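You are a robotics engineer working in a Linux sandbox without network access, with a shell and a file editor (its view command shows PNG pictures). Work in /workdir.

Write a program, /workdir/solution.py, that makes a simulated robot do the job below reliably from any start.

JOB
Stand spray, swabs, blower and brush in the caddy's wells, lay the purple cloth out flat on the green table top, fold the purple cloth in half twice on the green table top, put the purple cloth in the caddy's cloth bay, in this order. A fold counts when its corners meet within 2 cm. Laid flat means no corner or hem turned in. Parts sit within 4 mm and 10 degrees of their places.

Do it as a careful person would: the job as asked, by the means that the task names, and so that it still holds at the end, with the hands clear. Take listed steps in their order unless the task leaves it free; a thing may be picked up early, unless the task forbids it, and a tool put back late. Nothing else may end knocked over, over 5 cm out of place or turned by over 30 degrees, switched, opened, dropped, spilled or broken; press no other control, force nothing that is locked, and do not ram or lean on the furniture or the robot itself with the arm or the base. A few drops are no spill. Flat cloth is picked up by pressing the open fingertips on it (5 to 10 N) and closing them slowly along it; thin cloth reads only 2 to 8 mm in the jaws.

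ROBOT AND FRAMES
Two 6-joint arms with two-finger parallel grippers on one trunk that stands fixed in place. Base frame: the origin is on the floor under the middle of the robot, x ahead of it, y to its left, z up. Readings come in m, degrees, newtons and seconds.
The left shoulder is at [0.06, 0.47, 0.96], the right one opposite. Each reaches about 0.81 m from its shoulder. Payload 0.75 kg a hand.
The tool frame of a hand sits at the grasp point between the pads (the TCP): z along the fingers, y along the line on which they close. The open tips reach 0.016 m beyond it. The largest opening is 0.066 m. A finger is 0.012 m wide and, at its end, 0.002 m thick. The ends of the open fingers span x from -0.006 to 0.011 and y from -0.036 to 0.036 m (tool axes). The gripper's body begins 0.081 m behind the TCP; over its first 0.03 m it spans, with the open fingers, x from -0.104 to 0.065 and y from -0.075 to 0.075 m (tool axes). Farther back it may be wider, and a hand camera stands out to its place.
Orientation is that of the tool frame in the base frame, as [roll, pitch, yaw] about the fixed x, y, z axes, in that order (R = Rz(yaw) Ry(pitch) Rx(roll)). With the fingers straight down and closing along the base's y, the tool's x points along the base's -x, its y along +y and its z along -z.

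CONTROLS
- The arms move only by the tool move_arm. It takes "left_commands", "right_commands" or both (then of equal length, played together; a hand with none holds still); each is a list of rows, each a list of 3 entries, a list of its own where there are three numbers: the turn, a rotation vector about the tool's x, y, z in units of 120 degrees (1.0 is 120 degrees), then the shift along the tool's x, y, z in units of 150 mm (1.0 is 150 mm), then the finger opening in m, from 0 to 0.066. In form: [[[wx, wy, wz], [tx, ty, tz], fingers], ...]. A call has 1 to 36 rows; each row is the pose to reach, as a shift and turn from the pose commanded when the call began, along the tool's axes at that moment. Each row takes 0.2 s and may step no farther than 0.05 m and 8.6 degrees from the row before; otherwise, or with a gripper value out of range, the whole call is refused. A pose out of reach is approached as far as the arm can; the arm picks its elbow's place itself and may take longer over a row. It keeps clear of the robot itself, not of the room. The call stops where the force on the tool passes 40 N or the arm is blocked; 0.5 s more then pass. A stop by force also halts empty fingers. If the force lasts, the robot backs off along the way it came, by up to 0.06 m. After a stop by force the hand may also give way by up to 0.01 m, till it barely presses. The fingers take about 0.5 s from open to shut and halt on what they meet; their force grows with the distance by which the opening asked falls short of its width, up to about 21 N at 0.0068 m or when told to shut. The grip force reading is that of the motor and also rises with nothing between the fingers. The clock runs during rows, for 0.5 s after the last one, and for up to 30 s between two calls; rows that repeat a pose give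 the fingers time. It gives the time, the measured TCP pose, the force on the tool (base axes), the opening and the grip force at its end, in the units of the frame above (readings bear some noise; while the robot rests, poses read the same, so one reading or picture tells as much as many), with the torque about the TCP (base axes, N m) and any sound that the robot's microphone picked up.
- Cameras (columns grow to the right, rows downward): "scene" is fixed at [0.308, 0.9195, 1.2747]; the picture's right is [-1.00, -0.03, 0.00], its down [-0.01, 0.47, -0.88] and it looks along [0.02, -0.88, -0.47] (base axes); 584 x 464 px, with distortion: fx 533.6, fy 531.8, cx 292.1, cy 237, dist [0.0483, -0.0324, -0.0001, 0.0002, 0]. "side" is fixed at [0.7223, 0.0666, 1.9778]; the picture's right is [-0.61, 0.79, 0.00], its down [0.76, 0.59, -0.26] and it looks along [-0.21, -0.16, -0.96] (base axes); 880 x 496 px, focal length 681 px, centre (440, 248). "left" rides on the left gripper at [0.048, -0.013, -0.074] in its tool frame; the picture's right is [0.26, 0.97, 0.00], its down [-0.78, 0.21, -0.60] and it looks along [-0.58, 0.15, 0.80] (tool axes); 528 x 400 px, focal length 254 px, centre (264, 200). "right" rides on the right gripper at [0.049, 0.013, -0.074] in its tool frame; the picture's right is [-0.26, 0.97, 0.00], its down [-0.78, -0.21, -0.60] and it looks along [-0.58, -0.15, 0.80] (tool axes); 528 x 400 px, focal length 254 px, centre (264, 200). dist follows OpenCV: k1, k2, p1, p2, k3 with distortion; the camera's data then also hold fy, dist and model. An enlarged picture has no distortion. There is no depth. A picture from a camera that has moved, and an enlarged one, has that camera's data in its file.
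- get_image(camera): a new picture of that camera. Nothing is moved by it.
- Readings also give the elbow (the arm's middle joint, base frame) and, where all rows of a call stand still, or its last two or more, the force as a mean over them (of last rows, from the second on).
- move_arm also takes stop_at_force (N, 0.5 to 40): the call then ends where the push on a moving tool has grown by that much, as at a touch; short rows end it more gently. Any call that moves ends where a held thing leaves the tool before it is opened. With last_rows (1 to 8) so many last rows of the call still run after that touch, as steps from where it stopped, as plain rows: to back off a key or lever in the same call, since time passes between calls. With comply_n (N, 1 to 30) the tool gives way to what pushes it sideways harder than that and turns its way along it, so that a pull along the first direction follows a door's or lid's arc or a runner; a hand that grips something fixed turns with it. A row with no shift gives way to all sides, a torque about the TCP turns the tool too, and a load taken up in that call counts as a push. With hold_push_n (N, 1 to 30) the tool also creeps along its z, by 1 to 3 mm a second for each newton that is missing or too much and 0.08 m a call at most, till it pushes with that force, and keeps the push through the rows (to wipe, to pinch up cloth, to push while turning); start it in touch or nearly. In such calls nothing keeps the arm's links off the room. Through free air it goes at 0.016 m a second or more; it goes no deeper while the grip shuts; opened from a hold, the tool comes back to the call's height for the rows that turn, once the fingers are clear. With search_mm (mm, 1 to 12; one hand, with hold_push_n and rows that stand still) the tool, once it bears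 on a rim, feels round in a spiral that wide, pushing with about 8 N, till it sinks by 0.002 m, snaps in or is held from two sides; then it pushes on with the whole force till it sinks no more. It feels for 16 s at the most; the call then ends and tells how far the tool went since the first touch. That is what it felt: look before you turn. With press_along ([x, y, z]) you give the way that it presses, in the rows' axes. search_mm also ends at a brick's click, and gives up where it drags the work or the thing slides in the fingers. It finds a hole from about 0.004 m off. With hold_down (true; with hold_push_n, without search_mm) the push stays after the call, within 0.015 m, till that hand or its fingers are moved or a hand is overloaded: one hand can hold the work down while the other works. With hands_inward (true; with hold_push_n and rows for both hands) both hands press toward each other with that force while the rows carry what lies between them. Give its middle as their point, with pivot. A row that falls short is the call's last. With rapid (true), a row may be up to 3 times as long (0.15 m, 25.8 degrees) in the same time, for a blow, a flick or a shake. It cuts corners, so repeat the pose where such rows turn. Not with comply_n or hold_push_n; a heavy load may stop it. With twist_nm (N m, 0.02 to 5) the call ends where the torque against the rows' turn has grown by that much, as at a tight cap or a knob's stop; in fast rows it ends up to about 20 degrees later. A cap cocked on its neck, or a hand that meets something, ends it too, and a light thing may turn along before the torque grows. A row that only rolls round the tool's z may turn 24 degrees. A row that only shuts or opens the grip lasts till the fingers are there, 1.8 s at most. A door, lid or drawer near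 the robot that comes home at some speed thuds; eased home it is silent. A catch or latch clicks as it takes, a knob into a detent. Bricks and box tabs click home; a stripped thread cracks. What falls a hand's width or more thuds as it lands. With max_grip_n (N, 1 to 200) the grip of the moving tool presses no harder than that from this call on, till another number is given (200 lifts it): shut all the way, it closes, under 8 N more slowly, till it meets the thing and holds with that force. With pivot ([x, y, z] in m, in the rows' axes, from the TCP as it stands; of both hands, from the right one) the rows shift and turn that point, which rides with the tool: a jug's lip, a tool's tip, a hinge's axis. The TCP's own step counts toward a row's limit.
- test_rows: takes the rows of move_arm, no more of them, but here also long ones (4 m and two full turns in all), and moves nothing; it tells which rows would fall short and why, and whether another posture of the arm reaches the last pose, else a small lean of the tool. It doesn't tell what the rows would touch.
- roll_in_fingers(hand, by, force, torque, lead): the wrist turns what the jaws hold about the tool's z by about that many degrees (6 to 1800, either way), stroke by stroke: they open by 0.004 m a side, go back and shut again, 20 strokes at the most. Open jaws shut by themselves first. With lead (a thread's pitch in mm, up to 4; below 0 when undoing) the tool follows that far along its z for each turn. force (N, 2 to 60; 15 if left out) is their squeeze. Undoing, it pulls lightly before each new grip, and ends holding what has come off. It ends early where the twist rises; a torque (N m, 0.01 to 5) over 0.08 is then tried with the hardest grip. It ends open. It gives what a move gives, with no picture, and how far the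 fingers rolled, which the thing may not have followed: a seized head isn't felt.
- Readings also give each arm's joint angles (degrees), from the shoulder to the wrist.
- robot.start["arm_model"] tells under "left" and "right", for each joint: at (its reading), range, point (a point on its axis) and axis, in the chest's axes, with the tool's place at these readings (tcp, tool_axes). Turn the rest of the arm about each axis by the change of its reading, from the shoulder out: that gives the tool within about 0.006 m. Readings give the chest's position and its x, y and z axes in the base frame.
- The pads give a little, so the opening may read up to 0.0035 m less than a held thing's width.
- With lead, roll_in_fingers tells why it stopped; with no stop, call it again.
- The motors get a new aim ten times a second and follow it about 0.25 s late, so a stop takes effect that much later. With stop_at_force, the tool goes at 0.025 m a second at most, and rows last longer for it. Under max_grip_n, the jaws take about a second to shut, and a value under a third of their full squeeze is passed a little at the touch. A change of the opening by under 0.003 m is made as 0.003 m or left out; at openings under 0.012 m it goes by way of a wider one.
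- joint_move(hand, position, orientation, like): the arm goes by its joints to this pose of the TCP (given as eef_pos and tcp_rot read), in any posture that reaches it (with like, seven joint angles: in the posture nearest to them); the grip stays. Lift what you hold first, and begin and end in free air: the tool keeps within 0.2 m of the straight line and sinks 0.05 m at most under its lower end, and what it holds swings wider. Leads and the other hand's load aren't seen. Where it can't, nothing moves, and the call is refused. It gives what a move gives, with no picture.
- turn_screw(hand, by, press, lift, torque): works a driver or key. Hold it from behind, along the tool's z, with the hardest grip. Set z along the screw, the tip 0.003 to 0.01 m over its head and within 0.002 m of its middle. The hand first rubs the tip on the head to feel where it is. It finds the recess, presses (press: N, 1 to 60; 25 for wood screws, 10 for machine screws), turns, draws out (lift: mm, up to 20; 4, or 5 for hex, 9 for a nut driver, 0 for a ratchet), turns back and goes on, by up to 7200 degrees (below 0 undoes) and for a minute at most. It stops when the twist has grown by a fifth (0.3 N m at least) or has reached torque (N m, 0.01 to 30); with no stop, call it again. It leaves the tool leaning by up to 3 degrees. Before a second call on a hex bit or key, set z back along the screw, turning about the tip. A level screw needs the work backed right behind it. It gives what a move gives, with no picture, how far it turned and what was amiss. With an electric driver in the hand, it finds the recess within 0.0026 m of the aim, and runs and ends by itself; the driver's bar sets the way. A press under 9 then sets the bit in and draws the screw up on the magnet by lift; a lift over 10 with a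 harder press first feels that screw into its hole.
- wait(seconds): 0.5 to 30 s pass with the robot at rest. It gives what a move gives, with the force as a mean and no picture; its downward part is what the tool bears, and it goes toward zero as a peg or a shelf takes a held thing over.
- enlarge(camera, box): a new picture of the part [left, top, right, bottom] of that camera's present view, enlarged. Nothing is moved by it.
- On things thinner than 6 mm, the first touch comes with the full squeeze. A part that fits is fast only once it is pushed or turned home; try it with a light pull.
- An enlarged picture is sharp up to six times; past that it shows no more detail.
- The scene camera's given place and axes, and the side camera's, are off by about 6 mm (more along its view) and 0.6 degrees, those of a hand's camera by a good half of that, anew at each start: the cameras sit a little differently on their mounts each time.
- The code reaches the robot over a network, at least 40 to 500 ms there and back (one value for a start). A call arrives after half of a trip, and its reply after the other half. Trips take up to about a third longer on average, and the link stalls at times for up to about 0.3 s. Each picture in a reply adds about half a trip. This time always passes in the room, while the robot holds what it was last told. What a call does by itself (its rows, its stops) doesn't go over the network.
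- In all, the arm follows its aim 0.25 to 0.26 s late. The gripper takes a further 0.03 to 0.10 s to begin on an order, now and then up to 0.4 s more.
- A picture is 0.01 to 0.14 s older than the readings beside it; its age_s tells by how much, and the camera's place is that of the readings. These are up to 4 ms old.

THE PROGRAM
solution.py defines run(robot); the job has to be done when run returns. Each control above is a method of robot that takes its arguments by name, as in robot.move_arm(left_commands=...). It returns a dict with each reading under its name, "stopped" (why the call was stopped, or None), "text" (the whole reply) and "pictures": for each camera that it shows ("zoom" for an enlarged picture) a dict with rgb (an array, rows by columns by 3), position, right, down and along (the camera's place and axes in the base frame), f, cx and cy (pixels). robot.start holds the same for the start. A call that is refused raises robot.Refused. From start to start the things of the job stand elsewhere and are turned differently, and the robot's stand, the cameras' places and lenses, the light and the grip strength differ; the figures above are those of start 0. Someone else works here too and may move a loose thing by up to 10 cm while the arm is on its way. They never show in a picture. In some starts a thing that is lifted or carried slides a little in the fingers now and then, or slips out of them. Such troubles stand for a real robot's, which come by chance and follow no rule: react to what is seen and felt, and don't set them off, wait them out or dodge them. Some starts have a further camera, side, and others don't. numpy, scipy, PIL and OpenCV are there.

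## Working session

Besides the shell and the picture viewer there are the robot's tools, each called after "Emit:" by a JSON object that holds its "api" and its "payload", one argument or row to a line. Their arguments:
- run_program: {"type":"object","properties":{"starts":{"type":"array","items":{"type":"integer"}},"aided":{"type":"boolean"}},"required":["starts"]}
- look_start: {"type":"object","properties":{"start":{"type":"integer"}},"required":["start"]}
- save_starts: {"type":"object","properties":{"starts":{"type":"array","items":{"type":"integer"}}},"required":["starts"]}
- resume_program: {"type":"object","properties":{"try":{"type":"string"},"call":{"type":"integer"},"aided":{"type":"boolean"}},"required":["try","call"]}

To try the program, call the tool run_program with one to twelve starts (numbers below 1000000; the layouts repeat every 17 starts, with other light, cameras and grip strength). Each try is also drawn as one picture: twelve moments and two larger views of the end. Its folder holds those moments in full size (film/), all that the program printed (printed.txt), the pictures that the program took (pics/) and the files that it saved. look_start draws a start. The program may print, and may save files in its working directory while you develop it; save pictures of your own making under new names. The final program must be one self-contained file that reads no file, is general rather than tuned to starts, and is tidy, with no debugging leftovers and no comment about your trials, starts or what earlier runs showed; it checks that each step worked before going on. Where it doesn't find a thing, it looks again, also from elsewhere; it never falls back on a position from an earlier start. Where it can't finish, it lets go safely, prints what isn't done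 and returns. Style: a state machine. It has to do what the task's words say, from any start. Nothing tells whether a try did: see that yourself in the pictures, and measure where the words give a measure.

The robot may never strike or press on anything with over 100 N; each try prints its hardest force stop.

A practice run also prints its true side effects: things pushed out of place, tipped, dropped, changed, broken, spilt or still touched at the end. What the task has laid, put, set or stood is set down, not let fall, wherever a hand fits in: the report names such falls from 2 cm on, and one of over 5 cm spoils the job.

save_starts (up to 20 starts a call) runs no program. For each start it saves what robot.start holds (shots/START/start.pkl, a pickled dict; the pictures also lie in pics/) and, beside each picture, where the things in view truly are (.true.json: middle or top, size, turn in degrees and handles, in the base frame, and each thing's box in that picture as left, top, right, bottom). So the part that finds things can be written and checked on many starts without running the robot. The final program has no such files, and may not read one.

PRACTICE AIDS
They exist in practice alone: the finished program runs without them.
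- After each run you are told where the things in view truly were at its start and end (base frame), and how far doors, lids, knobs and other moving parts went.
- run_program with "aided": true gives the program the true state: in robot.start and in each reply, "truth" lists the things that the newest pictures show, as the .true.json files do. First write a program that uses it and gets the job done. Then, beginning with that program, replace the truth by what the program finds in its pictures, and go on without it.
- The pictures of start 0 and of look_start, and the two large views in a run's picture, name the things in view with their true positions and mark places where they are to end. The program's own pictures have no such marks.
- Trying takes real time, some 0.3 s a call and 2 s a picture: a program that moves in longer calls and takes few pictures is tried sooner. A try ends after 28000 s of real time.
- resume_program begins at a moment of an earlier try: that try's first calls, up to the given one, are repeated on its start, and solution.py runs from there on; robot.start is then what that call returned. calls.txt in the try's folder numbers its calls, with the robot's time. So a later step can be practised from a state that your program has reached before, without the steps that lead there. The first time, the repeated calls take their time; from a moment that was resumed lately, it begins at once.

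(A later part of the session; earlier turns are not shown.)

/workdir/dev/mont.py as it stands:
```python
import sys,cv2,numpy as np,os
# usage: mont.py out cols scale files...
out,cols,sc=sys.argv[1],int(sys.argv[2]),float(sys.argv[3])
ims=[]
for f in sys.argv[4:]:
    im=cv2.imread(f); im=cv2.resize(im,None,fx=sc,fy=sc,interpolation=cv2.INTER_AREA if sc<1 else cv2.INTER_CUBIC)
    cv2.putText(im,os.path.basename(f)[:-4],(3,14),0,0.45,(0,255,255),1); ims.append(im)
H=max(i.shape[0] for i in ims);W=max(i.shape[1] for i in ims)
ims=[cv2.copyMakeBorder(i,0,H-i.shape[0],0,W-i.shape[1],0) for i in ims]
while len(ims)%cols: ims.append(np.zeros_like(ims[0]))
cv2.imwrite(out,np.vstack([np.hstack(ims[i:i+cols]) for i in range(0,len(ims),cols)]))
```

```bash
cd /workdir && cat src/z_job.py src/c_survey.py src/dev.py exp/full.py
```

```text
# ------------------------------------------------------------------ the job

class Job:
    """The state machine. Each state is a method that returns the next state, or None at the end."""

    def __init__(self, robot):
        self.site = Site(Rig(robot))
        self.stocker = Stocker(self.site)
        self.hands = ClothHands(self.site)
        self.spreader = Spreader(self.hands)
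        self.folder = Folder(self.spreader)
        self.name = self.near = None    # the thing that is being put away, and where it was last
        self.cloth = self.sheet = None  # the cloth as it was last seen
        self.folds = 0                  # how many folds were begun since it lay flat
        self.stowed = False
        self.visits = collections.Counter()

    def count(self, what, limit):
        """Gives up when the same thing has been tried too often."""
        self.visits[what] += 1
        if self.visits[what] > limit:
            raise GiveUp(f"too many tries to {what}")

    def run(self, state):
        while state:
            DEV.state(self, state)  # DEV
            try:
                state = state()
            except Trouble as trouble:
                print("trouble:", trouble)
                state = self.recover

    def survey(self):
        self.site.survey()
        self.stocker.take_stock()
        return self.next_thing

    def next_thing(self):
        self.name = next((name for name in SHAPES if name not in self.stocker.seated), None)
        if self.name is None:
            return self.check_bay if self.stowed else self.inspect
        self.near = None
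        return self.pick if self.name in self.site.things else self.seek

    def seek(self):
        self.count(f"find the {self.name}", 8)
        self.stocker.seek(self.name, self.near)
        return self.pick

    def pick(self):
        self.count(f"pick up the {self.name}", 9)
        thing = self.site.things[self.name]
        self.near = thing.along(0.04)
        hand, grasp = self.stocker.plan_pick(thing)
        DEV.show("   grasp", hand, "yaw %.0f lean %.0f" % (lean_and_yaw(grasp.R)[1], np.degrees(norm(lean_and_yaw(grasp.R)[0]))))  # DEV
        return self.seat if self.stocker.pick(hand, self.name, grasp) else self.seek

    def seat(self):
        stocker = self.stocker
        for _ in range(2):
            goal = stocker.fit_to_seat(stocker.hand, stocker.held)
            if goal is None:
                break
            stocker.carry(goal)
            if stocker.seat():
                stocker.let_go()
                return self.check_seat
        return self.set_aside

    def check_seat(self):
        stocker, well = self.stocker, self.site.caddy.well(self.name)
        if stocker.is_seated(self.name, self.site.look("left")) or stocker.is_seated(self.name, stocker.glance(well)):
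            stocker.seated.append(self.name)
            return self.next_thing
        self.near = well
        return self.seek

    def set_aside(self):
        """Puts the held thing down where it can be taken with a better grasp."""
        stocker = self.stocker
        near = self.site.arms[stocker.hand].pose.p
        goal = (stocker.fit_to_stand(stocker.hand, stocker.held, near)
                or stocker.fit_to_lay(stocker.hand, stocker.held, near))
        if goal is None:
            raise GiveUp(f"there is no place to put the {self.name} down")
        self.near = goal.p
        stocker.set_down(goal)
        return self.seek

    def recover(self):
        """After a stop or a loss: goes on from what the hand now holds."""
        self.count("recover", 25)
        stocker = self.stocker
        if self.site.table is None:
            return self.survey
        if self.name is None:
            self.spreader.put_down()
            return self.inspect
        if stocker.hand and self.site.arms[stocker.hand].width > 0.003:
            stocker.feel_and_see()
            stocker.lift(0.06)
            return self.seat
        if stocker.hand:
            self.near = self.site.arms[stocker.hand].pose.p
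            stocker.hand = stocker.held = None
        for hand, arm in self.site.arms.items():
            if arm.pose.tip[2] < Site.SAFE_Z - 0.02:
                self.site.rig.go(hand, arm.drawn_in(stocker.backed_off(self.site.rig.aimed(hand), 0.12)), step=0.025)
        thing = self.site.things.get(self.name)
        if thing and norm((thing.foot - self.site.caddy.well(self.name))[:2]) < 0.01:
            return self.check_seat
        return self.seek

    def inspect(self):
        """Looks at the cloth, and goes on from the shape that it has."""
        self.count("get the cloth into shape", 45)
        self.cloth = self.hands.scan(flat=self.folds > 0)
        self.sheet = Sheet(self.cloth)
        DEV.sheet(self.site, self.sheet)  # DEV
        while self.folds and not self.sheet.folded(self.folds):
            self.folds -= 1
        if self.folds:
            return self.fold if self.folds == 1 else self.stow
        if self.spreader.rough_corners(self.sheet):
            return self.smooth
        return self.fold if self.sheet.flat else self.spread

    def spread(self):
        self.spreader.open_out(self.cloth)
        return self.inspect

    def smooth(self):
        self.spreader.smooth(self.cloth, self.sheet)
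        return self.inspect

    def fold(self):
        self.folds += 1
        (self.folder.fold_once if self.folds == 1 else self.folder.fold_again)(self.sheet)
        return self.inspect

    def stow(self):
        self.folder.stow(self.sheet)
        return self.check_bay

    def check_bay(self):
        self.cloth = self.hands.scan(flat=True, hand="left", z=CLOTH_Z + Caddy.FLOOR_Z)
        self.sheet = Sheet(self.cloth)
        DEV.sheet(self.site, self.sheet)  # DEV
        local = self.site.caddy.pose.local(np.c_[self.cloth.outline, np.zeros(len(self.cloth.outline))])[:, :2] - Caddy.BAY
        DEV.show("   in bay", local.min(0), local.max(0))  # DEV
        self.stowed = True
        return self.finish

    def finish(self):
        for hand in HANDS:
            self.site.park(hand)
        return None
# ------------------------------------------------------------------ getting to know the place

# points on the outside of a gripper, tool frame
HAND_BODY = np.array([[x, y, z] for x, y, z in
                      [(0.065, 0.0, -0.075), (0.03, 0.075, -0.081), (0.03, -0.075, -0.081), (-0.04, 0.075, -0.081),
                       (-0.04, -0.075, -0.081), (-0.104, 0.03, -0.081), (-0.104, -0.03, -0.081),
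                       (-0.14, 0.03, -0.14), (-0.14, -0.03, -0.14), (-0.11, 0.0, -0.2), (0.04, 0.0, -0.14),
                       (0.04, 0.0, -0.2)]])


@functools.lru_cache(64)
def hand_skin(opening):
    """Points all over the fingers and the lower side of a gripper, tool frame."""
    back = np.linspace(0, 0.097, 9)
    fingers = [np.c_[x, side * y, 0.016 - back] for side in (-1, 1)
               for x in (-0.006 - 0.15 * back, 0.011 + 0.15 * back)
               for y in (opening / 2 + 0 * back, opening / 2 + 0.003 + 0.36 * back)]
    rail = [(x, y, -0.081) for x in np.linspace(-0.04, 0.03, 5) for y in np.linspace(-0.075, 0.075, 11)]
    bracket = [(x, y, -0.081) for x in np.linspace(-0.104, -0.055, 4) for y in np.linspace(-0.03, 0.03, 5)]
    camera = [(x, y, -0.068) for x in (0.04, 0.055, 0.068) for y in np.linspace(-0.036, 0.036, 5)]
    return np.concatenate(fingers + [rail, bracket, camera, HAND_BODY])


class Site:
    """What is known of the place, and the free moves within it."""

    SAFE_Z = TABLE_Z + 0.19
    STAND_X, STAND_Z = 0.18, 0.833      # the front and the top of the plate that the arms stand on

    def __init__(self, rig):
        self.rig, self.arms = rig, rig.arms
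        self.caddy = self.table = None
        self.plain = {hand: View(rig.start["pictures"][hand]) for hand in HANDS}
        self.fingers = {}
        self.views = []
        self.things = {}
        self.balance = {hand: np.ones(3, np.float32) for hand in HANDS}

    def look(self, hand, around=None):
        """A picture from the hand, enlarged to the given points if there are any."""
        arm = self.arms[hand]
        box = None
        if around is not None:
            pixels = self.plain[hand].placed(arm.camera(arm.q, arm.read @ arm.mount)).project(around)
            size = np.array(self.plain[hand].rgb.shape[1::-1])
            half = np.clip((np.ptp(pixels, axis=0) / size).max(), 0.2, 1.0) * size / 2
            middle = np.clip((pixels.min(0) + pixels.max(0)) / 2, half, size - half)
            box = np.r_[middle - half, middle + half]
        view = self.rig.look(hand, box)
        view.balance = self.balance[hand]
        if hand in self.fingers:
            fingers = np.uint8(self.fingers[hand])
            if view.width < OPEN - 0.003:
                cv2.fillConvexPoly(fingers, cv2.convexHull(cv2.findNonZero(fingers)), 1)
            scale = view.f / self.plain[hand].f
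            shift = view.centre - scale * self.plain[hand].centre
            view.hidden = cv2.warpAffine(fingers, np.c_[scale * np.eye(2), shift],
                                         view.rgb.shape[1::-1], flags=cv2.INTER_NEAREST) > 0
        return view

    def clear_of_walls(self, pose, gap=0.015):
        body = pose.point(HAND_BODY)
        if self.table is None:
            return body[:, 0].max() < self.caddy.pose.p[0] + 0.22
        return body[:, 0].max() < self.table.high[0] - gap and body[:, 1].min() > self.table.low[1] + gap

    def clear_of_stand(self, pose, opening, gap=0.01):
        body = pose.point(hand_skin(opening))
        return bool(np.all((body[:, 0] > self.STAND_X + gap) | (body[:, 2] > self.STAND_Z + gap)))

    def allows(self, hand, *poses, opening=OPEN, margin=3.0):
        return all(self.clear_of_walls(pose) and self.clear_of_stand(pose, opening)
                   and self.arms[hand].reaches(pose, margin) for pose in poses)

    def room(self, points, but=None):
        """How far the points keep from the caddy and from the things."""
        local = self.caddy.pose.local(points)
        tray = np.linalg.norm(np.maximum(abs(local) - [*Caddy.HALF, Caddy.INSERT_Z], 0), axis=1).min()
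        return min([tray] + [thing.gap(points) for name, thing in self.things.items() if name != but])

    def move(self, hand, *poses, **options):
        stopped = self.rig.go(hand, *poses, **options)
        if stopped:
            raise Trouble(f"the {hand} hand was stopped on its way ({stopped})")
        arm = self.arms[hand]
        if norm(arm.read.p - arm.aim.p) > 0.035:
            arm.aim = arm.read
            raise Trouble(f"the {hand} hand did not get where it was sent")

    def travel(self, hand, pose, opening=None, height=SAFE_Z, step=0.045):
        """Goes to the pose, by way of a safe height."""
        arm, here = self.arms[hand], self.rig.aimed(hand)
        way = []
        if norm(here.tip[:2] - pose.tip[:2]) > 0.03:
            for end in (here, pose):
                if end.tip[2] < height - 0.01:
                    way.append(arm.drawn_in(end.shifted(UP * (height - end.tip[2]))))
        self.move(hand, *way, pose, opening=opening, step=step)

    def park(self, hand):
        tip = [0.33, 0.44 * np.sign(self.arms[hand].shoulder[1]), TABLE_Z + 0.3]
        if norm(self.arms[hand].pose.tip - tip) > 0.03:
            self.travel(hand, tip_pose(tip, hand_axes(0)), opening=OPEN)

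    def use(self, hand):
        """Gets the other hand out of this one's way."""
        self.park("left" if hand == "right" else "right")

    def viewpoint(self, hand, target, yaw, lean, distance):
        """A pose from which the hand's camera shows the target beyond the fingertips."""
        axes = hand_axes(yaw, lean)
        line = unit([-0.3, 0.0, 1.0])
        return Pose(target - axes @ (self.arms[hand].mount.p + distance * line), axes)

    def survey(self):
        """Finds caddy and table, and learns from the caddy how far off the arms' readings are."""
        self.caddy = self.find_caddy()
        sightings, corners = [], {}
        for hand in HANDS:
            self.use(hand)
            views = []
            for pose in self.caddy_viewpoints(hand):
                self.travel(hand, pose)
                views.append(self.look(hand))
            fingers = finger_pixels(views)
            self.fingers[hand] = ndimage.binary_dilation(fingers, iterations=3)
            corners[hand] = (views[0], finger_corners(self.arms[hand], views[0], fingers))
            green = np.median(np.concatenate([view.rgb[is_green(view.rgb)] for view in views]), axis=0)
            self.balance[hand] = np.float32(TABLE_TINT / green)
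            for view in views:
                view.hidden, view.balance = self.fingers[hand], self.balance[hand]
            if hand == "left":
                self.caddy = Caddy.search(views) or self.caddy
            fits = [fit for fit in (self.caddy.align(v, Caddy.WELLS) for v in views) if fit]
            if len(fits) < 4:
                raise Trouble(f"the {hand} camera did not see the caddy well")
            sightings += fits
            self.views += views
        self.caddy = calibrate(self.arms, self.caddy, sightings, corners)
        self.refresh_views()
        fits = [fit for fit in (self.caddy.align(v, Caddy.WELLS, rough=False) for v in self.views) if fit]
        self.caddy = calibrate(self.arms, self.caddy, fits, corners)
        self.refresh_views()
        DEV.show("calib", len(sightings), len(fits), self.caddy.place)  # DEV
        DEV.show("calib miss", np.array([np.median(abs(m(v.placed(v.arm.camera(v.q, v.read)), self.caddy))) for v, m in fits]))  # DEV
        for tip, yaw in (([0.3, -0.25, 0.36], 10), ([0.3, -0.38, 0.36], -40)):
            self.travel("right", tip_pose(np.add(tip, UP * TABLE_Z), hand_axes(yaw)))
            self.views.append(self.look("right"))
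        self.table = Table(self.views, self.caddy)
        [DEV.view("survey", v) for v in self.views]  # DEV
        DEV.show("table", self.table.low, self.table.high)  # DEV

    def refresh_views(self):
        for view in self.views:
            view.pose = view.arm.camera(view.q, view.read)

    def find_caddy(self):
        caddy = Caddy.search(list(self.plain.values()))
        if caddy is None:
            for hand in HANDS:
                self.park(hand)
            height, width = self.rig.start["pictures"]["scene"]["rgb"].shape[:2]
            caddy = Caddy.search([self.rig.look("scene", (0, 0, width, height))])
        if caddy is None:
            raise Trouble("the caddy was not found")
        return caddy

    def caddy_viewpoints(self, hand):
        """Poses from which the hand sees the caddy, as different from each other as they can be."""
        arm, poses = self.arms[hand], []
        target = self.caddy.pose.p
        for swing in range(-80, 81, 20):
            for lean in (-15, 0, 15, 30, 45):
                for distance in (0.29, 0.35, 0.42, 0.5):
                    pose = self.viewpoint(hand, target, arm.bearing(target) + swing, lean, distance)
                    if (pose.tip[2] > self.SAFE_Z - 0.02 and pose.p[0] > 0.27 and abs(pose.p[1]) < 0.4
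                            and pose.p[1] * np.sign(arm.shoulder[1]) > -0.12 and self.allows(hand, pose)):
                        poses.append(pose)
        if len(poses) < 5:
            raise Trouble(f"the {hand} hand cannot get a view of the caddy")
        angles = np.array([arm.solve(pose) for pose in poses]) * [2, 2, 2, 1.5, 1.5, 0.7]
        chosen = [int(np.argmax(np.linalg.norm(angles - angles.mean(0), axis=1)))]
        while len(chosen) < min(8, len(poses)):
            chosen.append(int(np.linalg.norm(angles[:, None] - angles[chosen], axis=2).min(1).argmax()))
        return [poses[i] for i in sorted(chosen)]
import time as _time, builtins as _bi, traceback as _tb
class TimeUp(BaseException): pass
import pickle as _pickle, base64 as _b64, zlib as _zlib
np.set_printoptions(precision=4, suppress=True, linewidth=220)
class _Dev:
    def __init__(s): s.calls=0; s.time=0; s.truth={}; s.n=0; s.log=[]; s.t=0
    def attach(s, robot):
        s.robot=robot; s.fixed=None
        for t in robot.start.get('truth',[]): s.truth[t['name']]=t
    def show(s,*a): print(*a, flush=True)
    def snap(s, tag, cam='side', centre=None, half=0.33):
        p=s.fixed.get(cam)
        if p is None: return
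        v=View(dict(p,rgb=np.zeros((1,1,3),'u1'))); H,W=p['shape']
        c=np.array(centre if centre is not None else s.centre)
        q=v.project(np.array([c+[a*half*.75,b*half*.75,z] for a in(-1,1) for b in(-1,1) for z in ((0,) if cam=='side' else (0,.3))]))
        lo=np.clip(q.min(0),0,[W,H]); hi=np.clip(q.max(0),0,[W,H])
        r=s.robot.enlarge(camera=cam,box=[int(lo[0]),int(lo[1]),int(hi[0]),int(hi[1])])
        for t in r.get('truth',[]): s.truth[t['name']]=t
        z=View(r['pictures']['zoom']); im=z.rgb
        if cam=='side':
            g=np.linspace(half,-half,440); im=z.sample(im,np.stack(np.broadcast_arrays(c[0]+g[:,None],c[1]+g[None],.745),-1))
        else: im=cv2.resize(im,(556,440))
        s.save(tag,im)
        t=s.truth.get('purple cloth')
        if t and 'truth' in r: print('  snap',s.n-1,tag,np.array(t['own_corners']).tolist(),t['lies_open'],t['top_z'],{k:v for k,v in t.items() if k not in('name','centre','corners','top_z','own_corners','lies_open','box')})
    def save(s,tag,im):
        cv2.imwrite('d%03d_%s.png'%(s.n,tag),np.clip(im,0,255).astype('u1')[...,::-1] if im.ndim==3 else np.clip(im,0,255).astype('u1')); s.n+=1
    def view(s,tag,v,**extra):
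        d=dict(png=cv2.imencode('.png',v.rgb)[1],p=v.pose.p,R=v.pose.R,f=v.f,centre=v.centre,hidden=np.packbits(v.hidden),truth=dict(s.truth),**extra)
        if hasattr(v,'hand'): d.update(hp=v.hand.p,hR=v.hand.R,q=v.q,width=v.width,arm=v.arm.name,rp=v.read.p,rR=v.read.R,balance=getattr(v,'balance',None))
        s.t+=1; s.keep('v%03d_%s'%(s.t,tag),d)
    def keep(s,name,obj):
        open(name+'.pkl','wb').write(_pickle.dumps(obj))
DEV=_Dev()
def dev_state(site):
    st=site.rig.robot.start if not hasattr(site,'start0') else site.start0
    st0={k:v for k,v in st.items() if k not in('pictures','text')}; st0['pictures']={c:dict({k:v for k,v in p.items() if k!='rgb'},shape=p['rgb'].shape[:2] if 'shape' not in p else p['shape'],rgb=np.zeros((1,1,3),'u1')) for c,p in st['pictures'].items()}
    return dict(start=st0,errors={h:a.errors for h,a in site.arms.items()},caddy=site.caddy.place,table=(site.table.low,site.table.high),fingers={h:np.packbits(m) for h,m in site.fingers.items()},balance=site.balance)
def dev_site(robot):
    """A surveyed Site: from the embedded state when resuming, else by surveying."""
    DEV.attach(robot)
    if STATE is None or robot.start.get('time_s',1)==0:
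        DEV.fixed={c:dict({k:v for k,v in p.items() if k!='rgb'},shape=p['rgb'].shape[:2]) for c,p in robot.start['pictures'].items()}
        site=Site(Rig(robot)); site.survey(); DEV.keep('state',dev_state(site))
    else:
        here=np.array(robot.get_image(camera='scene')['pictures']['scene']['position']); now=robot.start
        S=min(_pickle.loads(_zlib.decompress(_b64.b64decode(STATE))),key=lambda S:norm(S['start']['pictures']['scene']['position']-here))
        for h in HANDS: S['start']['pictures'][h]['rgb']=np.zeros((400,528,3),'u1')
        class _R: start=S['start']
        rig=Rig(_R); rig.robot=robot
        if 'left_eef_pos' not in now: now=robot.wait(seconds=.5)
        rig.note(now); site=Site(rig); site.start0=S['start']; DEV.fixed=S['start']['pictures']
        for h,a in rig.arms.items():
            a.errors=S['errors'][h]; a.aim=a.read; a.opening=OPEN if a.width>.06 else (0.0 if now[h+'_finger_force']>3 or a.width<.008 else a.width)
            site.fingers[h]=np.unpackbits(S['fingers'][h])[:400*528].reshape(400,528)>0
        site.balance=S.get('balance',site.balance); site.caddy=Caddy(*S['caddy']); site.table=Table.__new__(Table); site.table.low,site.table.high=S['table']; DEV.keep('state',S)
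    DEV.centre=np.array([(site.table.low[0]+site.table.high[0])/2-.03,site.caddy.pose.p[1]-.44,.74])
    return site
def load_view(path):
    d=_pickle.load(open(path,'rb')); v=View.__new__(View); v.rgb=cv2.imdecode(d['png'],1); v.pose=Pose(d['p'],d['R']); v.f=d['f']; v.centre=d['centre']
    H,W=v.rgb.shape[:2]; v.hidden=np.unpackbits(d['hidden'])[:H*W].reshape(H,W)>0; v.d=d
    v.balance=d.get('balance'); v.balance=np.ones(3,'f') if v.balance is None else v.balance; v.paints=None
    if 'hp' in d: v.hand=Pose(d['hp'],d['hR']); v.q=d['q']; v.width=d['width']; v.read=Pose(d['rp'],d['rR'])
    return v
def dev_foot(tag,fp,site=None,marks=(),size=440):
    im=np.clip(np.where(fp.seen[0][...,None],fp.pictures[0],np.where(fp.seen[-1][...,None],fp.pictures[-1],fp.pictures[len(fp.pictures)//2]))*1.25,0,255).astype('u1').copy()
    px=lambda p:tuple(np.round((np.asarray(p)[:2]-fp.origin)/fp.cell).astype(int))
    if fp.found:
        for p,b in list(zip(fp.outline,fp.blur))[::2]: cv2.circle(im,px(p),1,(255,255,255) if b<.003 else (255,128,0) if b<.006 else (255,0,0),-1)
    if site is not None and 'purple cloth' in DEV.truth:
        for p in DEV.mine(site,DEV.truth['purple cloth']['own_corners']): cv2.circle(im,px(p),5,(255,255,0),1)
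    for a,b in marks: cv2.arrowedLine(im,px(a),px(b),(0,255,255),2,tipLength=.1)
    im=np.ascontiguousarray(im.transpose(1,0,2)[::-1,::-1]); n=im.shape[0]
    for c in (fp.corners if fp.found else []):
        q=n-1-np.array(px(c.tip))[::-1]; cv2.putText(im,'%d'%(c.quality*100),tuple(int(t) for t in q-[6,4]),0,.5,(255,40,40),2 if c.quality>.2 else 1)
    DEV.save(tag,cv2.resize(im,(size,size),interpolation=cv2.INTER_AREA))
def _mine(site,p):
    if 'yellow cleaning caddy' in DEV.truth: c=DEV.truth['yellow cleaning caddy']['centre']
    else: c=np.round((site.caddy.place[:2]-[0,.04])/.05)*.05+[0,.04]
    return site.caddy.pose.point(np.array(p)-[c[0],c[1],.74])
DEV.mine=_mine; DEV.foot=dev_foot
TN={'spray':'blue spray bottle','swabs':'white swab pot','blower':'red dust blower','brush':'dusting brush'}
class Spy:
    def __init__(s,r): s.r=r; s.start=r.start; s.Refused=r.Refused; s.n=0
    def __getattr__(s,n):
        f=getattr(s.r,n)
        def g(**k):
            if _time.time()>getattr(DEV,'deadline',1e18): raise TimeUp()
            o=f(**k); s.n+=1; DEV.calls=s.n
            if isinstance(o,dict):
                for t in o.get('truth',[]) or []: DEV.truth[t['name']]=t
                DEV.time=o.get('time_s',getattr(DEV,'time',0))
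                snd=[l for l in o.get('text','').splitlines() if 'sound' in l or 'heard' in l]
                if o.get('stopped') or snd: print('   !!',n,str(o.get('stopped'))[:110],snd)
            return o
        return g
def _things(site,names):
    o=[]
    for n in names:
        t=DEV.truth.get(TN[n]); th=site.things[n]
        o.append('%s %.2f %s'%(n,th.fit,((th.along(th.shape.height/2)-DEV.mine(site,t['centre']))*1e3).round().astype(int) if t else th.foot.round(3)))
    print('   notice',' | '.join(o))
def _offset(n):
    t=DEV.truth.get(TN[n]); c=DEV.truth.get('yellow cleaning caddy')
    if not t or not c: return ''
    w=Caddy(*c['centre'][:2],np.radians(c['yaw']+90)).well(n)
    return 'true %s %s'%(((np.array(t['centre'])-[0,0,SHAPES[n].height/2]-w)*1e3).round().astype(int),t['tilt'])
DEV.things=_things; DEV.offset=_offset

def _scanned(site,fp,views,tag='scan'):
    for v in views: DEV.view(tag,v,caddy=site.caddy.place,table=(site.table.low,site.table.high))
    t=DEV.truth.get('purple cloth'); DEV.foot(tag,fp,site)
    if not fp.found: print('   scan: nothing'); return
    print('   %s d%03d area %.2f'%(tag,DEV.n-1,fp.area/CLOTH_SIDE**2),'' if fp.whole else 'PART',*([] if not t else ['open',t['lies_open'],(DEV.mine(site,t['own_corners'])*1e3-[0,0,740]).round().astype(int).tolist()]))
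def _which(site,c):
    t=DEV.truth.get('purple cloth')
    if not t: return 'q%.2f'%c.quality
    d=np.linalg.norm(DEV.mine(site,t['own_corners'])[:,:2]-c.tip,axis=1); return '#%d+%d q%.2f'%(d.argmin(),d.min()*1e3,c.quality)
DEV.scanned=_scanned; DEV.which=_which

def _sheet(site,s):
    t=DEV.truth.get('purple cloth'); r=lambda a:(np.array(a)*1e3).round().astype(int).tolist()
    if s.fill>.85 and s.sides.min()>.12: print('     sheet',r(s.sides),'fill %.2f'%s.fill,'lacks',r(s.lacks),'raised',r(s.raised),'at',r(s.corners[s.corners.sum(1).argmin()]),*([] if not t else ['pairs',sorted(r([norm(np.subtract(a,b)) for a,b in itertools.combinations(t['own_corners'],2)]))]))
def _way(F,way):
    if not getattr(DEV,'ways',0): return
    for pair in way: print('     ',*['%s y%4.0f l%3.0f %s%s'%((p.tip*1e3-[0,0,740]).round().astype(int),lean_and_yaw(p.R)[1],np.degrees(norm(lean_and_yaw(p.R)[0])),'' if F.hands.clear(p,0.) else 'HIT',''if F.site.allows(h,p,opening=0.,margin=1.4) else 'FAR') for h,p in zip(HANDS,pair)],'' if F.hands.apart(*pair) else 'CLASH')
DEV.sheet=_sheet; DEV.way=_way
MINUTES=45
def print(*a,**k):
    with open('log.txt','a') as f: _bi.print(*a,file=f)
def dev_job(robot):
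    robot=Spy(robot); DEV.attach(robot); DEV.t0=_time.time(); DEV.deadline=DEV.t0+60*MINUTES; DEV.trail=[]
    DEV.fixed={c:dict({k:v for k,v in p.items() if k!='rgb'},shape=p['rgb'].shape[:2]) for c,p in robot.start['pictures'].items()}
    return robot,Job(robot)
def dev_state_hook(job,state):
    site=job.site
    if site.table is not None:
        DEV.centre=np.array([(site.table.low[0]+site.table.high[0])/2-.03,site.caddy.pose.p[1]-.36,.74])
        if state.__name__=='inspect' and 'inspect' not in DEV.trail: DEV.keep('state',dev_state(site))
    DEV.trail.append(state.__name__)
    print(state.__name__,job.name or '','call',DEV.calls,'t',DEV.time,'real %.1f'%((_time.time()-DEV.t0)/60))
DEV.state=dev_state_hook
def run(robot):
    robot,job=dev_job(robot); end='done'
    try: job.run(job.survey)
    except GiveUp as e: end='GIVEUP %s'%e
    except TimeUp: end='TIMEUP'
    except Exception: end='CRASH'; print(_tb.format_exc())
    cloth=[s for s in DEV.trail if s in('spread','smooth','fold','stow','recover')]
    _bi.print(end,len(job.stocker.seated),' '.join(cloth),'calls',DEV.calls,'real %.0f'%((_time.time()-DEV.t0)/60)); print('END',end)
```

```bash
cd /workdir && ls runs | tail -15; cat dev/cl.sh; cat dev/show.sh; for s in 3 7 9 11; do ls runs/051_start$s | grep -E "^d" | tr '\n' ' '; echo; done
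```

```text
049_start9
050_start14
050_start3
051_start0
051_start1
051_start11
051_start12
051_start14
051_start2
051_start3
051_start4
051_start6
051_start7
051_start8
051_start9
#!/bin/bash
# cloth part of a log, condensed
sed -n '/^inspect/,$p' runs/$1/log.txt | grep -v "^inspect\|  snap\|   pinch .* 0.001[5-9]$" | sed 's/  call / c/; s/ t [0-9.]* real / r/; s/, /,/g' | cut -c1-${2:-190}
#!/bin/bash
# show.sh run_dir cols scale [glob]
python3 /workdir/dev/mont.py /workdir/dev/m.png $2 $3 $(ls /workdir/runs/$1/${4:-d*}.png)
d000_scan.png d001_scan.png d002_hang.png d003_laid.png d004_scan.png d005_scan.png d006_hang.png d007_laid.png d008_scan.png d009_scan.png d010_scan.png d011_hang.png d012_laid.png d013_scan.png d014_up.png d015_down.png d016_scan.png d017_up.png d018_down.png d019_scan.png d020_up.png d021_down.png d022_scan.png 
d000_scan.png d001_scan.png d002_hang.png d003_laid.png d004_scan.png d005_scan.png d006_scan.png d007_up.png d008_down.png d009_scan.png d010_up.png d011_down.png d012_scan.png d013_up.png d014_down.png d015_scan.png 
d000_scan.png d001_scan.png d002_hang.png d003_laid.png d004_scan.png d005_scan.png d006_hang.png d007_laid.png d008_scan.png d009_scan.png d010_scan.png d011_scan.png d012_hang.png d013_laid.png d014_scan.png d015_hang.png d016_laid.png d017_scan.png d018_hang.png d019_laid.png d020_scan.png d021_scan.png d022_scan.png d023_up.png d024_down.png d025_scan.png d026_up.png 
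d000_scan.png d001_scan.png d002_hang.png d003_laid.png d004_scan.png d005_up.png d006_down.png d007_scan.png d008_up.png d009_down.png d010_scan.png d011_up.png d012_down.png d013_scan.png 
```

```bash
cd /workdir && for s in 3 7 9 11; do echo "=== $s"; sh dev/cl.sh 051_start$s 200 | grep -v "^inspect" | tail -42 | cut -c1-190; done
```

```text
=== 3
     sheet [313,306,305,305] fill 1.00 lacks [0,1,9,0] raised [1,0,1,2] at [289,-287] pairs [298,305,309,314,425,442]
spread c223 r16.9
   pair #0+3 q0.86 #3+3 q0.85 True
   stretch 0.292 0.298
   laid False short 0.060 t 420.9
   scan d008 area 1.00  open 0.97 [[609,-7,1],[304,-41,1],[328,-349,1],[635,-305,2]]
     sheet [308,312,308,312] fill 1.00 lacks [7,2,6,4] raised [1,1,1,1] at [326,-346] pairs [299,307,309,310,423,442]
smooth c262 r22.1
   smoothed 0 0.045
   scan d009 area 1.00  open 0.97 [[609,-7,1],[304,-41,1],[328,-349,1],[633,-309,1]]
     sheet [310,313,307,310] fill 1.00 lacks [7,1,7,3] raised [1,1,1,1] at [327,-345] pairs [303,307,307,309,424,442]
smooth c275 r23.0
   smoothed 2 0.045
   scan d010 area 1.00  open 0.97 [[609,-7,1],[307,-41,1],[328,-349,1],[633,-309,1]]
     sheet [310,310,308,313] fill 1.00 lacks [9,2,7,3] raised [1,1,1,1] at [326,-344] pairs [303,304,307,309,422,442]
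spread c287 r23.6
   pair #0+2 q0.80 #3+1 q0.90 False
   pair #1+3 q0.46 #0+2 q0.80 True
   stretch 0.266 0.278
   laid False short 0.060 t 553.0
   scan d013 area 1.00  open 0.96 [[617,-318,5],[616,-5,1],[302,-13,1],[315,-321,1]]
     sheet [301,314,310,308] fill 1.01 lacks [-4,0,4,5] raised [1,1,0,1] at [313,-318] pairs [302,308,313,314,436,438]
fold c326 r28.3
   widths [0.0017,0.0017]
   scan d016 area 0.51  open 0.5 [[623,-144,1],[306,-164,1],[307,-165,2],[616,-158,2]]
     sheet [158,316,153,315] fill 1.01 lacks [8,-2,0,1] raised [1,3,1,2] at [309,-162] pairs [2,16,309,310,317,318]
fold c353 r30.7
   pinch right [ 0.466 -0.136] yaw -86 lean 10 0.0025
   pinch left [ 0.459 -0.025] yaw -86 lean 30 0.008
   widths [0.008,0.0025]
   scan d019 area 0.29  open 0.28 [[283,-154,4],[305,-163,2],[307,-165,5],[315,-179,2]]
     sheet [158,160,170,183] fill 0.99 lacks [1,2,4,20] raised [3,2,2,2] at [284,-178] pairs [4,16,19,24,26,41]
stow c379 r33.2
   pinch right [ 0.448 -0.139] yaw 93 lean 31 0.0087
   pinch left [ 0.439 -0.028] yaw -83 lean 31 0.0023
   widths [0.0023,0.0087]
check_bay c397 r35.5
   scan d022 area 0.31  open 0.3 [[393,99,35],[405,95,21],[428,62,6],[422,43,6]]
     sheet [167,194,200,150] fill 0.94 lacks [-3,14,38,-2] raised [3,2,3,1] at [379,45] pairs [19,20,43,57,59,69]
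   in bay [-0.1001 -0.0863] [0.091  0.1021]
finish c405 r35.8
END done
=== 7
   !! move_arm stopped in row 2 (right hand): the arm was blocked (upper arm on something outside); the commanded pose is now []
trouble: the right hand was stopped on its way (stopped in row 2 (right hand): the arm was blocked (upper arm on something outside); the commanded pose is now the measured one)
recover c185 r9.2
   scan d000 area 0.20  open 0.21 [[453,-186,1],[405,-272,0],[348,-394,1],[497,-278,1]]
spread c194 r9.4
   pair #0+3 q0.42 #2+1 q0.91 False
   shift [-0.1   0.17]
   scan d001 area 0.24  open 0.24 [[346,-17,2],[301,-105,0],[259,-252,1],[413,-114,1]]
spread c208 r11.8
   pair #3+3 q0.44 #2+3 q0.92 True
   stretch 0.230 0.243
   laid False short 0.024 t 412.7
   scan d004 area 0.96  open 0.93 [[278,36,3],[246,-262,1],[515,-297,1],[585,-9,4]]
     sheet [316,299,303,304] fill 0.99 lacks [1,6,3,19] raised [2,0,1,1] at [245,-261] pairs [272,297,300,310,409,423]
smooth c248 r19.4
   smoothed 3 0.055
   scan d005 area 0.97  open 0.93 [[278,36,3],[246,-262,1],[537,-312,4],[585,-9,4]]
     sheet [317,297,299,307] fill 1.00 lacks [2,6,2,3] raised [2,0,1,2] at [245,-261] pairs [296,300,307,310,423,434]
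fold c260 r20.5
   scan d006 area 0.98  open 0.95 [[280,11,1],[241,-291,1],[543,-342,5],[583,-40,4]]
   nearer [-0.0017 -0.0353] misfit 0.0053
   widths [0.0016,0.0019]
   scan d009 area 0.51  open 0.51 [[257,-161,1],[564,-161,4],[593,-146,4],[280,-183,1]]
     sheet [148,314,159,331] fill 1.00 lacks [0,0,-1,11] raised [2,4,2,2] at [258,-180] pairs [33,33,284,307,315,336]
fold c300 r25.1
   pinch right [ 0.422 -0.143] yaw 92 lean 30 0.0026
   pinch left [ 0.418 -0.034] yaw -88 lean 30 0.0066
   widths [0.0066,0.0026]
   scan d012 area 0.27  open 0.27 [[242,-169,1],[328,-135,1],[254,-165,1],[258,-185,1]]
     sheet [160,160,156,170] fill 1.00 lacks [4,6,1,16] raised [2,2,10,2] at [241,-185] pairs [13,21,23,80,85,92]
stow c326 r29.5
   pinch right [ 0.393 -0.147] yaw -88 lean 12 0.003
   pinch left [ 0.389 -0.036] yaw -86 lean 31 0.0021
   widths [0.0021,0.003]
check_bay c344 r32.3
   scan d015 area 0.27  open 0.27 [[369,44,5],[401,38,5],[371,53,6],[389,27,5]]
     sheet [158,165,170,158] fill 0.99 lacks [3,8,15,5] raised [3,7,3,2] at [370,24] pairs [9,16,26,32,33,34]
   in bay [-0.0817 -0.0941] [0.0873 0.0721]
finish c352 r32.5
END done
=== 9
   pair #1+5 q0.56 #0+30 q0.48 False
   shift [-0.01   0.045]
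   scan d011 area 0.95  open 0.93 [[559,-94,1],[300,-94,1],[296,-401,1],[604,-401,2]]
     sheet [313,278,311,308] fill 1.00 lacks [5,-2,6,5] raised [1,3,1,1] at [296,-405] pairs [259,307,308,310,404,432]
spread c312 r26.2
   pair #1+5 q0.54 #0+27 q0.72 True
   stretch 0.249 0.261
   laid False short 0.120 t 657.2
   scan d014 area 0.90  open 0.89 [[574,-343,1],[611,-49,1],[309,-51,1],[312,-360,1]]
     sheet [255,305,308,304] fill 1.02 lacks [0,1,5,3] raised [2,0,1,1] at [313,-359] pairs [263,296,302,309,394,431]
spread c350 r30.4
   pair #2+5 q0.68 #1+1 q0.37 True
   pinch left [ 0.324 -0.082] yaw 2 lean 20 0.002
   pinch right [ 0.607 -0.078] yaw 11 lean 30 0.002
   stretch 0.293 0.295
   laid False short 0.120 t 760.5
   scan d017 area 0.92  open 0.9 [[304,-347,1],[607,-357,1],[628,-74,1],[321,-44,1]]
     sheet [305,305,276,311] fill 0.99 lacks [8,2,2,-4] raised [1,1,0,2] at [310,-351] pairs [284,303,303,308,424,424]
spread c389 r33.7
   pair #3+5 q0.94 #2+2 q0.57 True
   pinch left [ 0.334 -0.075] yaw -2 lean 30 0.002
   pinch right [ 0.605 -0.098] yaw -1 lean 30 0.002
   stretch 0.285 0.287
   laid False short 0.120 t 853.4
   scan d020 area 1.00  open 0.97 [[317,-49,1],[300,-357,1],[608,-373,9],[628,-63,1]]
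     sheet [314,306,306,311] fill 1.00 lacks [8,1,2,1] raised [1,0,1,2] at [305,-358] pairs [308,309,311,311,436,440]
smooth c428 r37.2
   scan d021 area 1.00  open 0.98 [[319,-135,1],[300,-446,1],[611,-460,10],[626,-151,1]]
     sheet [305,311,308,314] fill 1.00 lacks [5,1,2,2] raised [0,1,1,2] at [305,-449] pairs [307,309,311,312,437,440]
fold c441 r38.0
   scan d022 area 1.00  open 0.98 [[287,-49,1],[269,-362,0],[576,-377,10],[596,-71,1]]
   nearer [-0.0315  0.0854] misfit 0.0016
   pinch left [ 0.446 -0.077] yaw -94 lean 37 0.002
   pinch right [ 0.427 -0.356] yaw -94 lean 0 0.002
   widths [0.0018,0.002]
   scan d025 area 0.51  open 0.5 [[304,-219,2],[618,-213,1],[622,-195,1],[308,-218,1]]
     sheet [157,315,151,312] fill 1.01 lacks [5,-2,0,-1] raised [1,1,2,1] at [310,-220] pairs [4,18,310,314,315,319]
fold c479 r42.3
   pinch right [ 0.464 -0.193] yaw -87 lean 0 0.0025
   pinch left [ 0.458 -0.083] yaw -87 lean 37 0.0023
   widths [0.0023,0.0025]
END TIMEUP
=== 11
   scan d000 area 0.25  open 0.26 [[553,-84,1],[496,-159,1],[529,-345,5],[628,-182,1]]
spread c164 r7.4
   pair #3+35 q0.07 #2+7 q0.84 False
   shift [-0.2    0.075]
   scan d001 area 0.28  open 0.29 [[357,-8,1],[295,-81,1],[375,-274,5],[442,-61,2]]
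spread c178 r9.7
   pair #3+5 q0.37 #2+6 q0.86 True
   pinch left [ 0.42  -0.071] yaw -90 lean 30 0.0022
   stretch 0.280 0.294
   laid False short 0.060 t 319.9
   scan d004 area 1.01  open 0.97 [[300,-13,1],[310,-315,1],[619,-324,1],[612,-11,1]]
     sheet [313,313,305,311] fill 1.01 lacks [2,0,1,6] raised [0,1,0,1] at [313,-317] pairs [302,309,312,313,428,446]
fold c219 r16.2
   pinch right [ 0.468 -0.304] yaw -88 lean 0 0.0022
   widths [0.0016,0.0022]
   scan d007 area 0.51  open 0.5 [[304,-166,2],[611,-150,2],[624,-147,1],[306,-163,1]]
     sheet [151,317,156,317] fill 1.01 lacks [2,-2,0,0] raised [1,4,2,1] at [311,-165] pairs [4,13,305,307,318,321]
fold c246 r20.0
   pinch right [ 0.468 -0.132] yaw 92 lean 10 0.0033
   pinch left [ 0.463 -0.023] yaw 92 lean 30 0.0031
   widths [0.0031,0.0033]
   scan d010 area 0.26  open 0.25 [[296,-157,3],[342,-150,1],[294,-155,1],[295,-156,2]]
     sheet [152,156,163,155] fill 1.01 lacks [5,1,3,4] raised [3,1,4,4] at [300,-154] pairs [2,2,3,47,47,48]
stow c272 r25.4
   pinch right [ 0.445 -0.136] yaw 91 lean 12 0.0029
   pinch left [ 0.442 -0.027] yaw 93 lean 31 0.003
   widths [0.003,0.0029]
check_bay c289 r29.1
   scan d013 area 0.26  open 0.26 [[433,46,7],[443,48,5],[424,49,5],[423,57,7]]
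     sheet [156,151,157,172] fill 1.01 lacks [3,6,3,5] raised [2,3,4,1] at [425,48] pairs [8,10,10,15,19,22]
   in bay [-0.0729 -0.0825] [0.0961 0.0765]
finish c297 r29.3
END done
```

```bash
cd /workdir && python3 dev/mont.py dev/m.png 4 0.9 runs/051_start11/d008_up.png runs/051_start11/d009_down.png runs/051_start11/d010_scan.png runs/051_start11/d011_up.png runs/051_start7/d010_up.png runs/051_start7/d011_down.png runs/051_start7/d012_scan.png runs/051_start7/d013_up.png runs/051_start3/d017_up.png runs/051_start3/d018_down.png runs/051_start3/d019_scan.png runs/051_start9/d026_up.png
```

```text
(no output)
```

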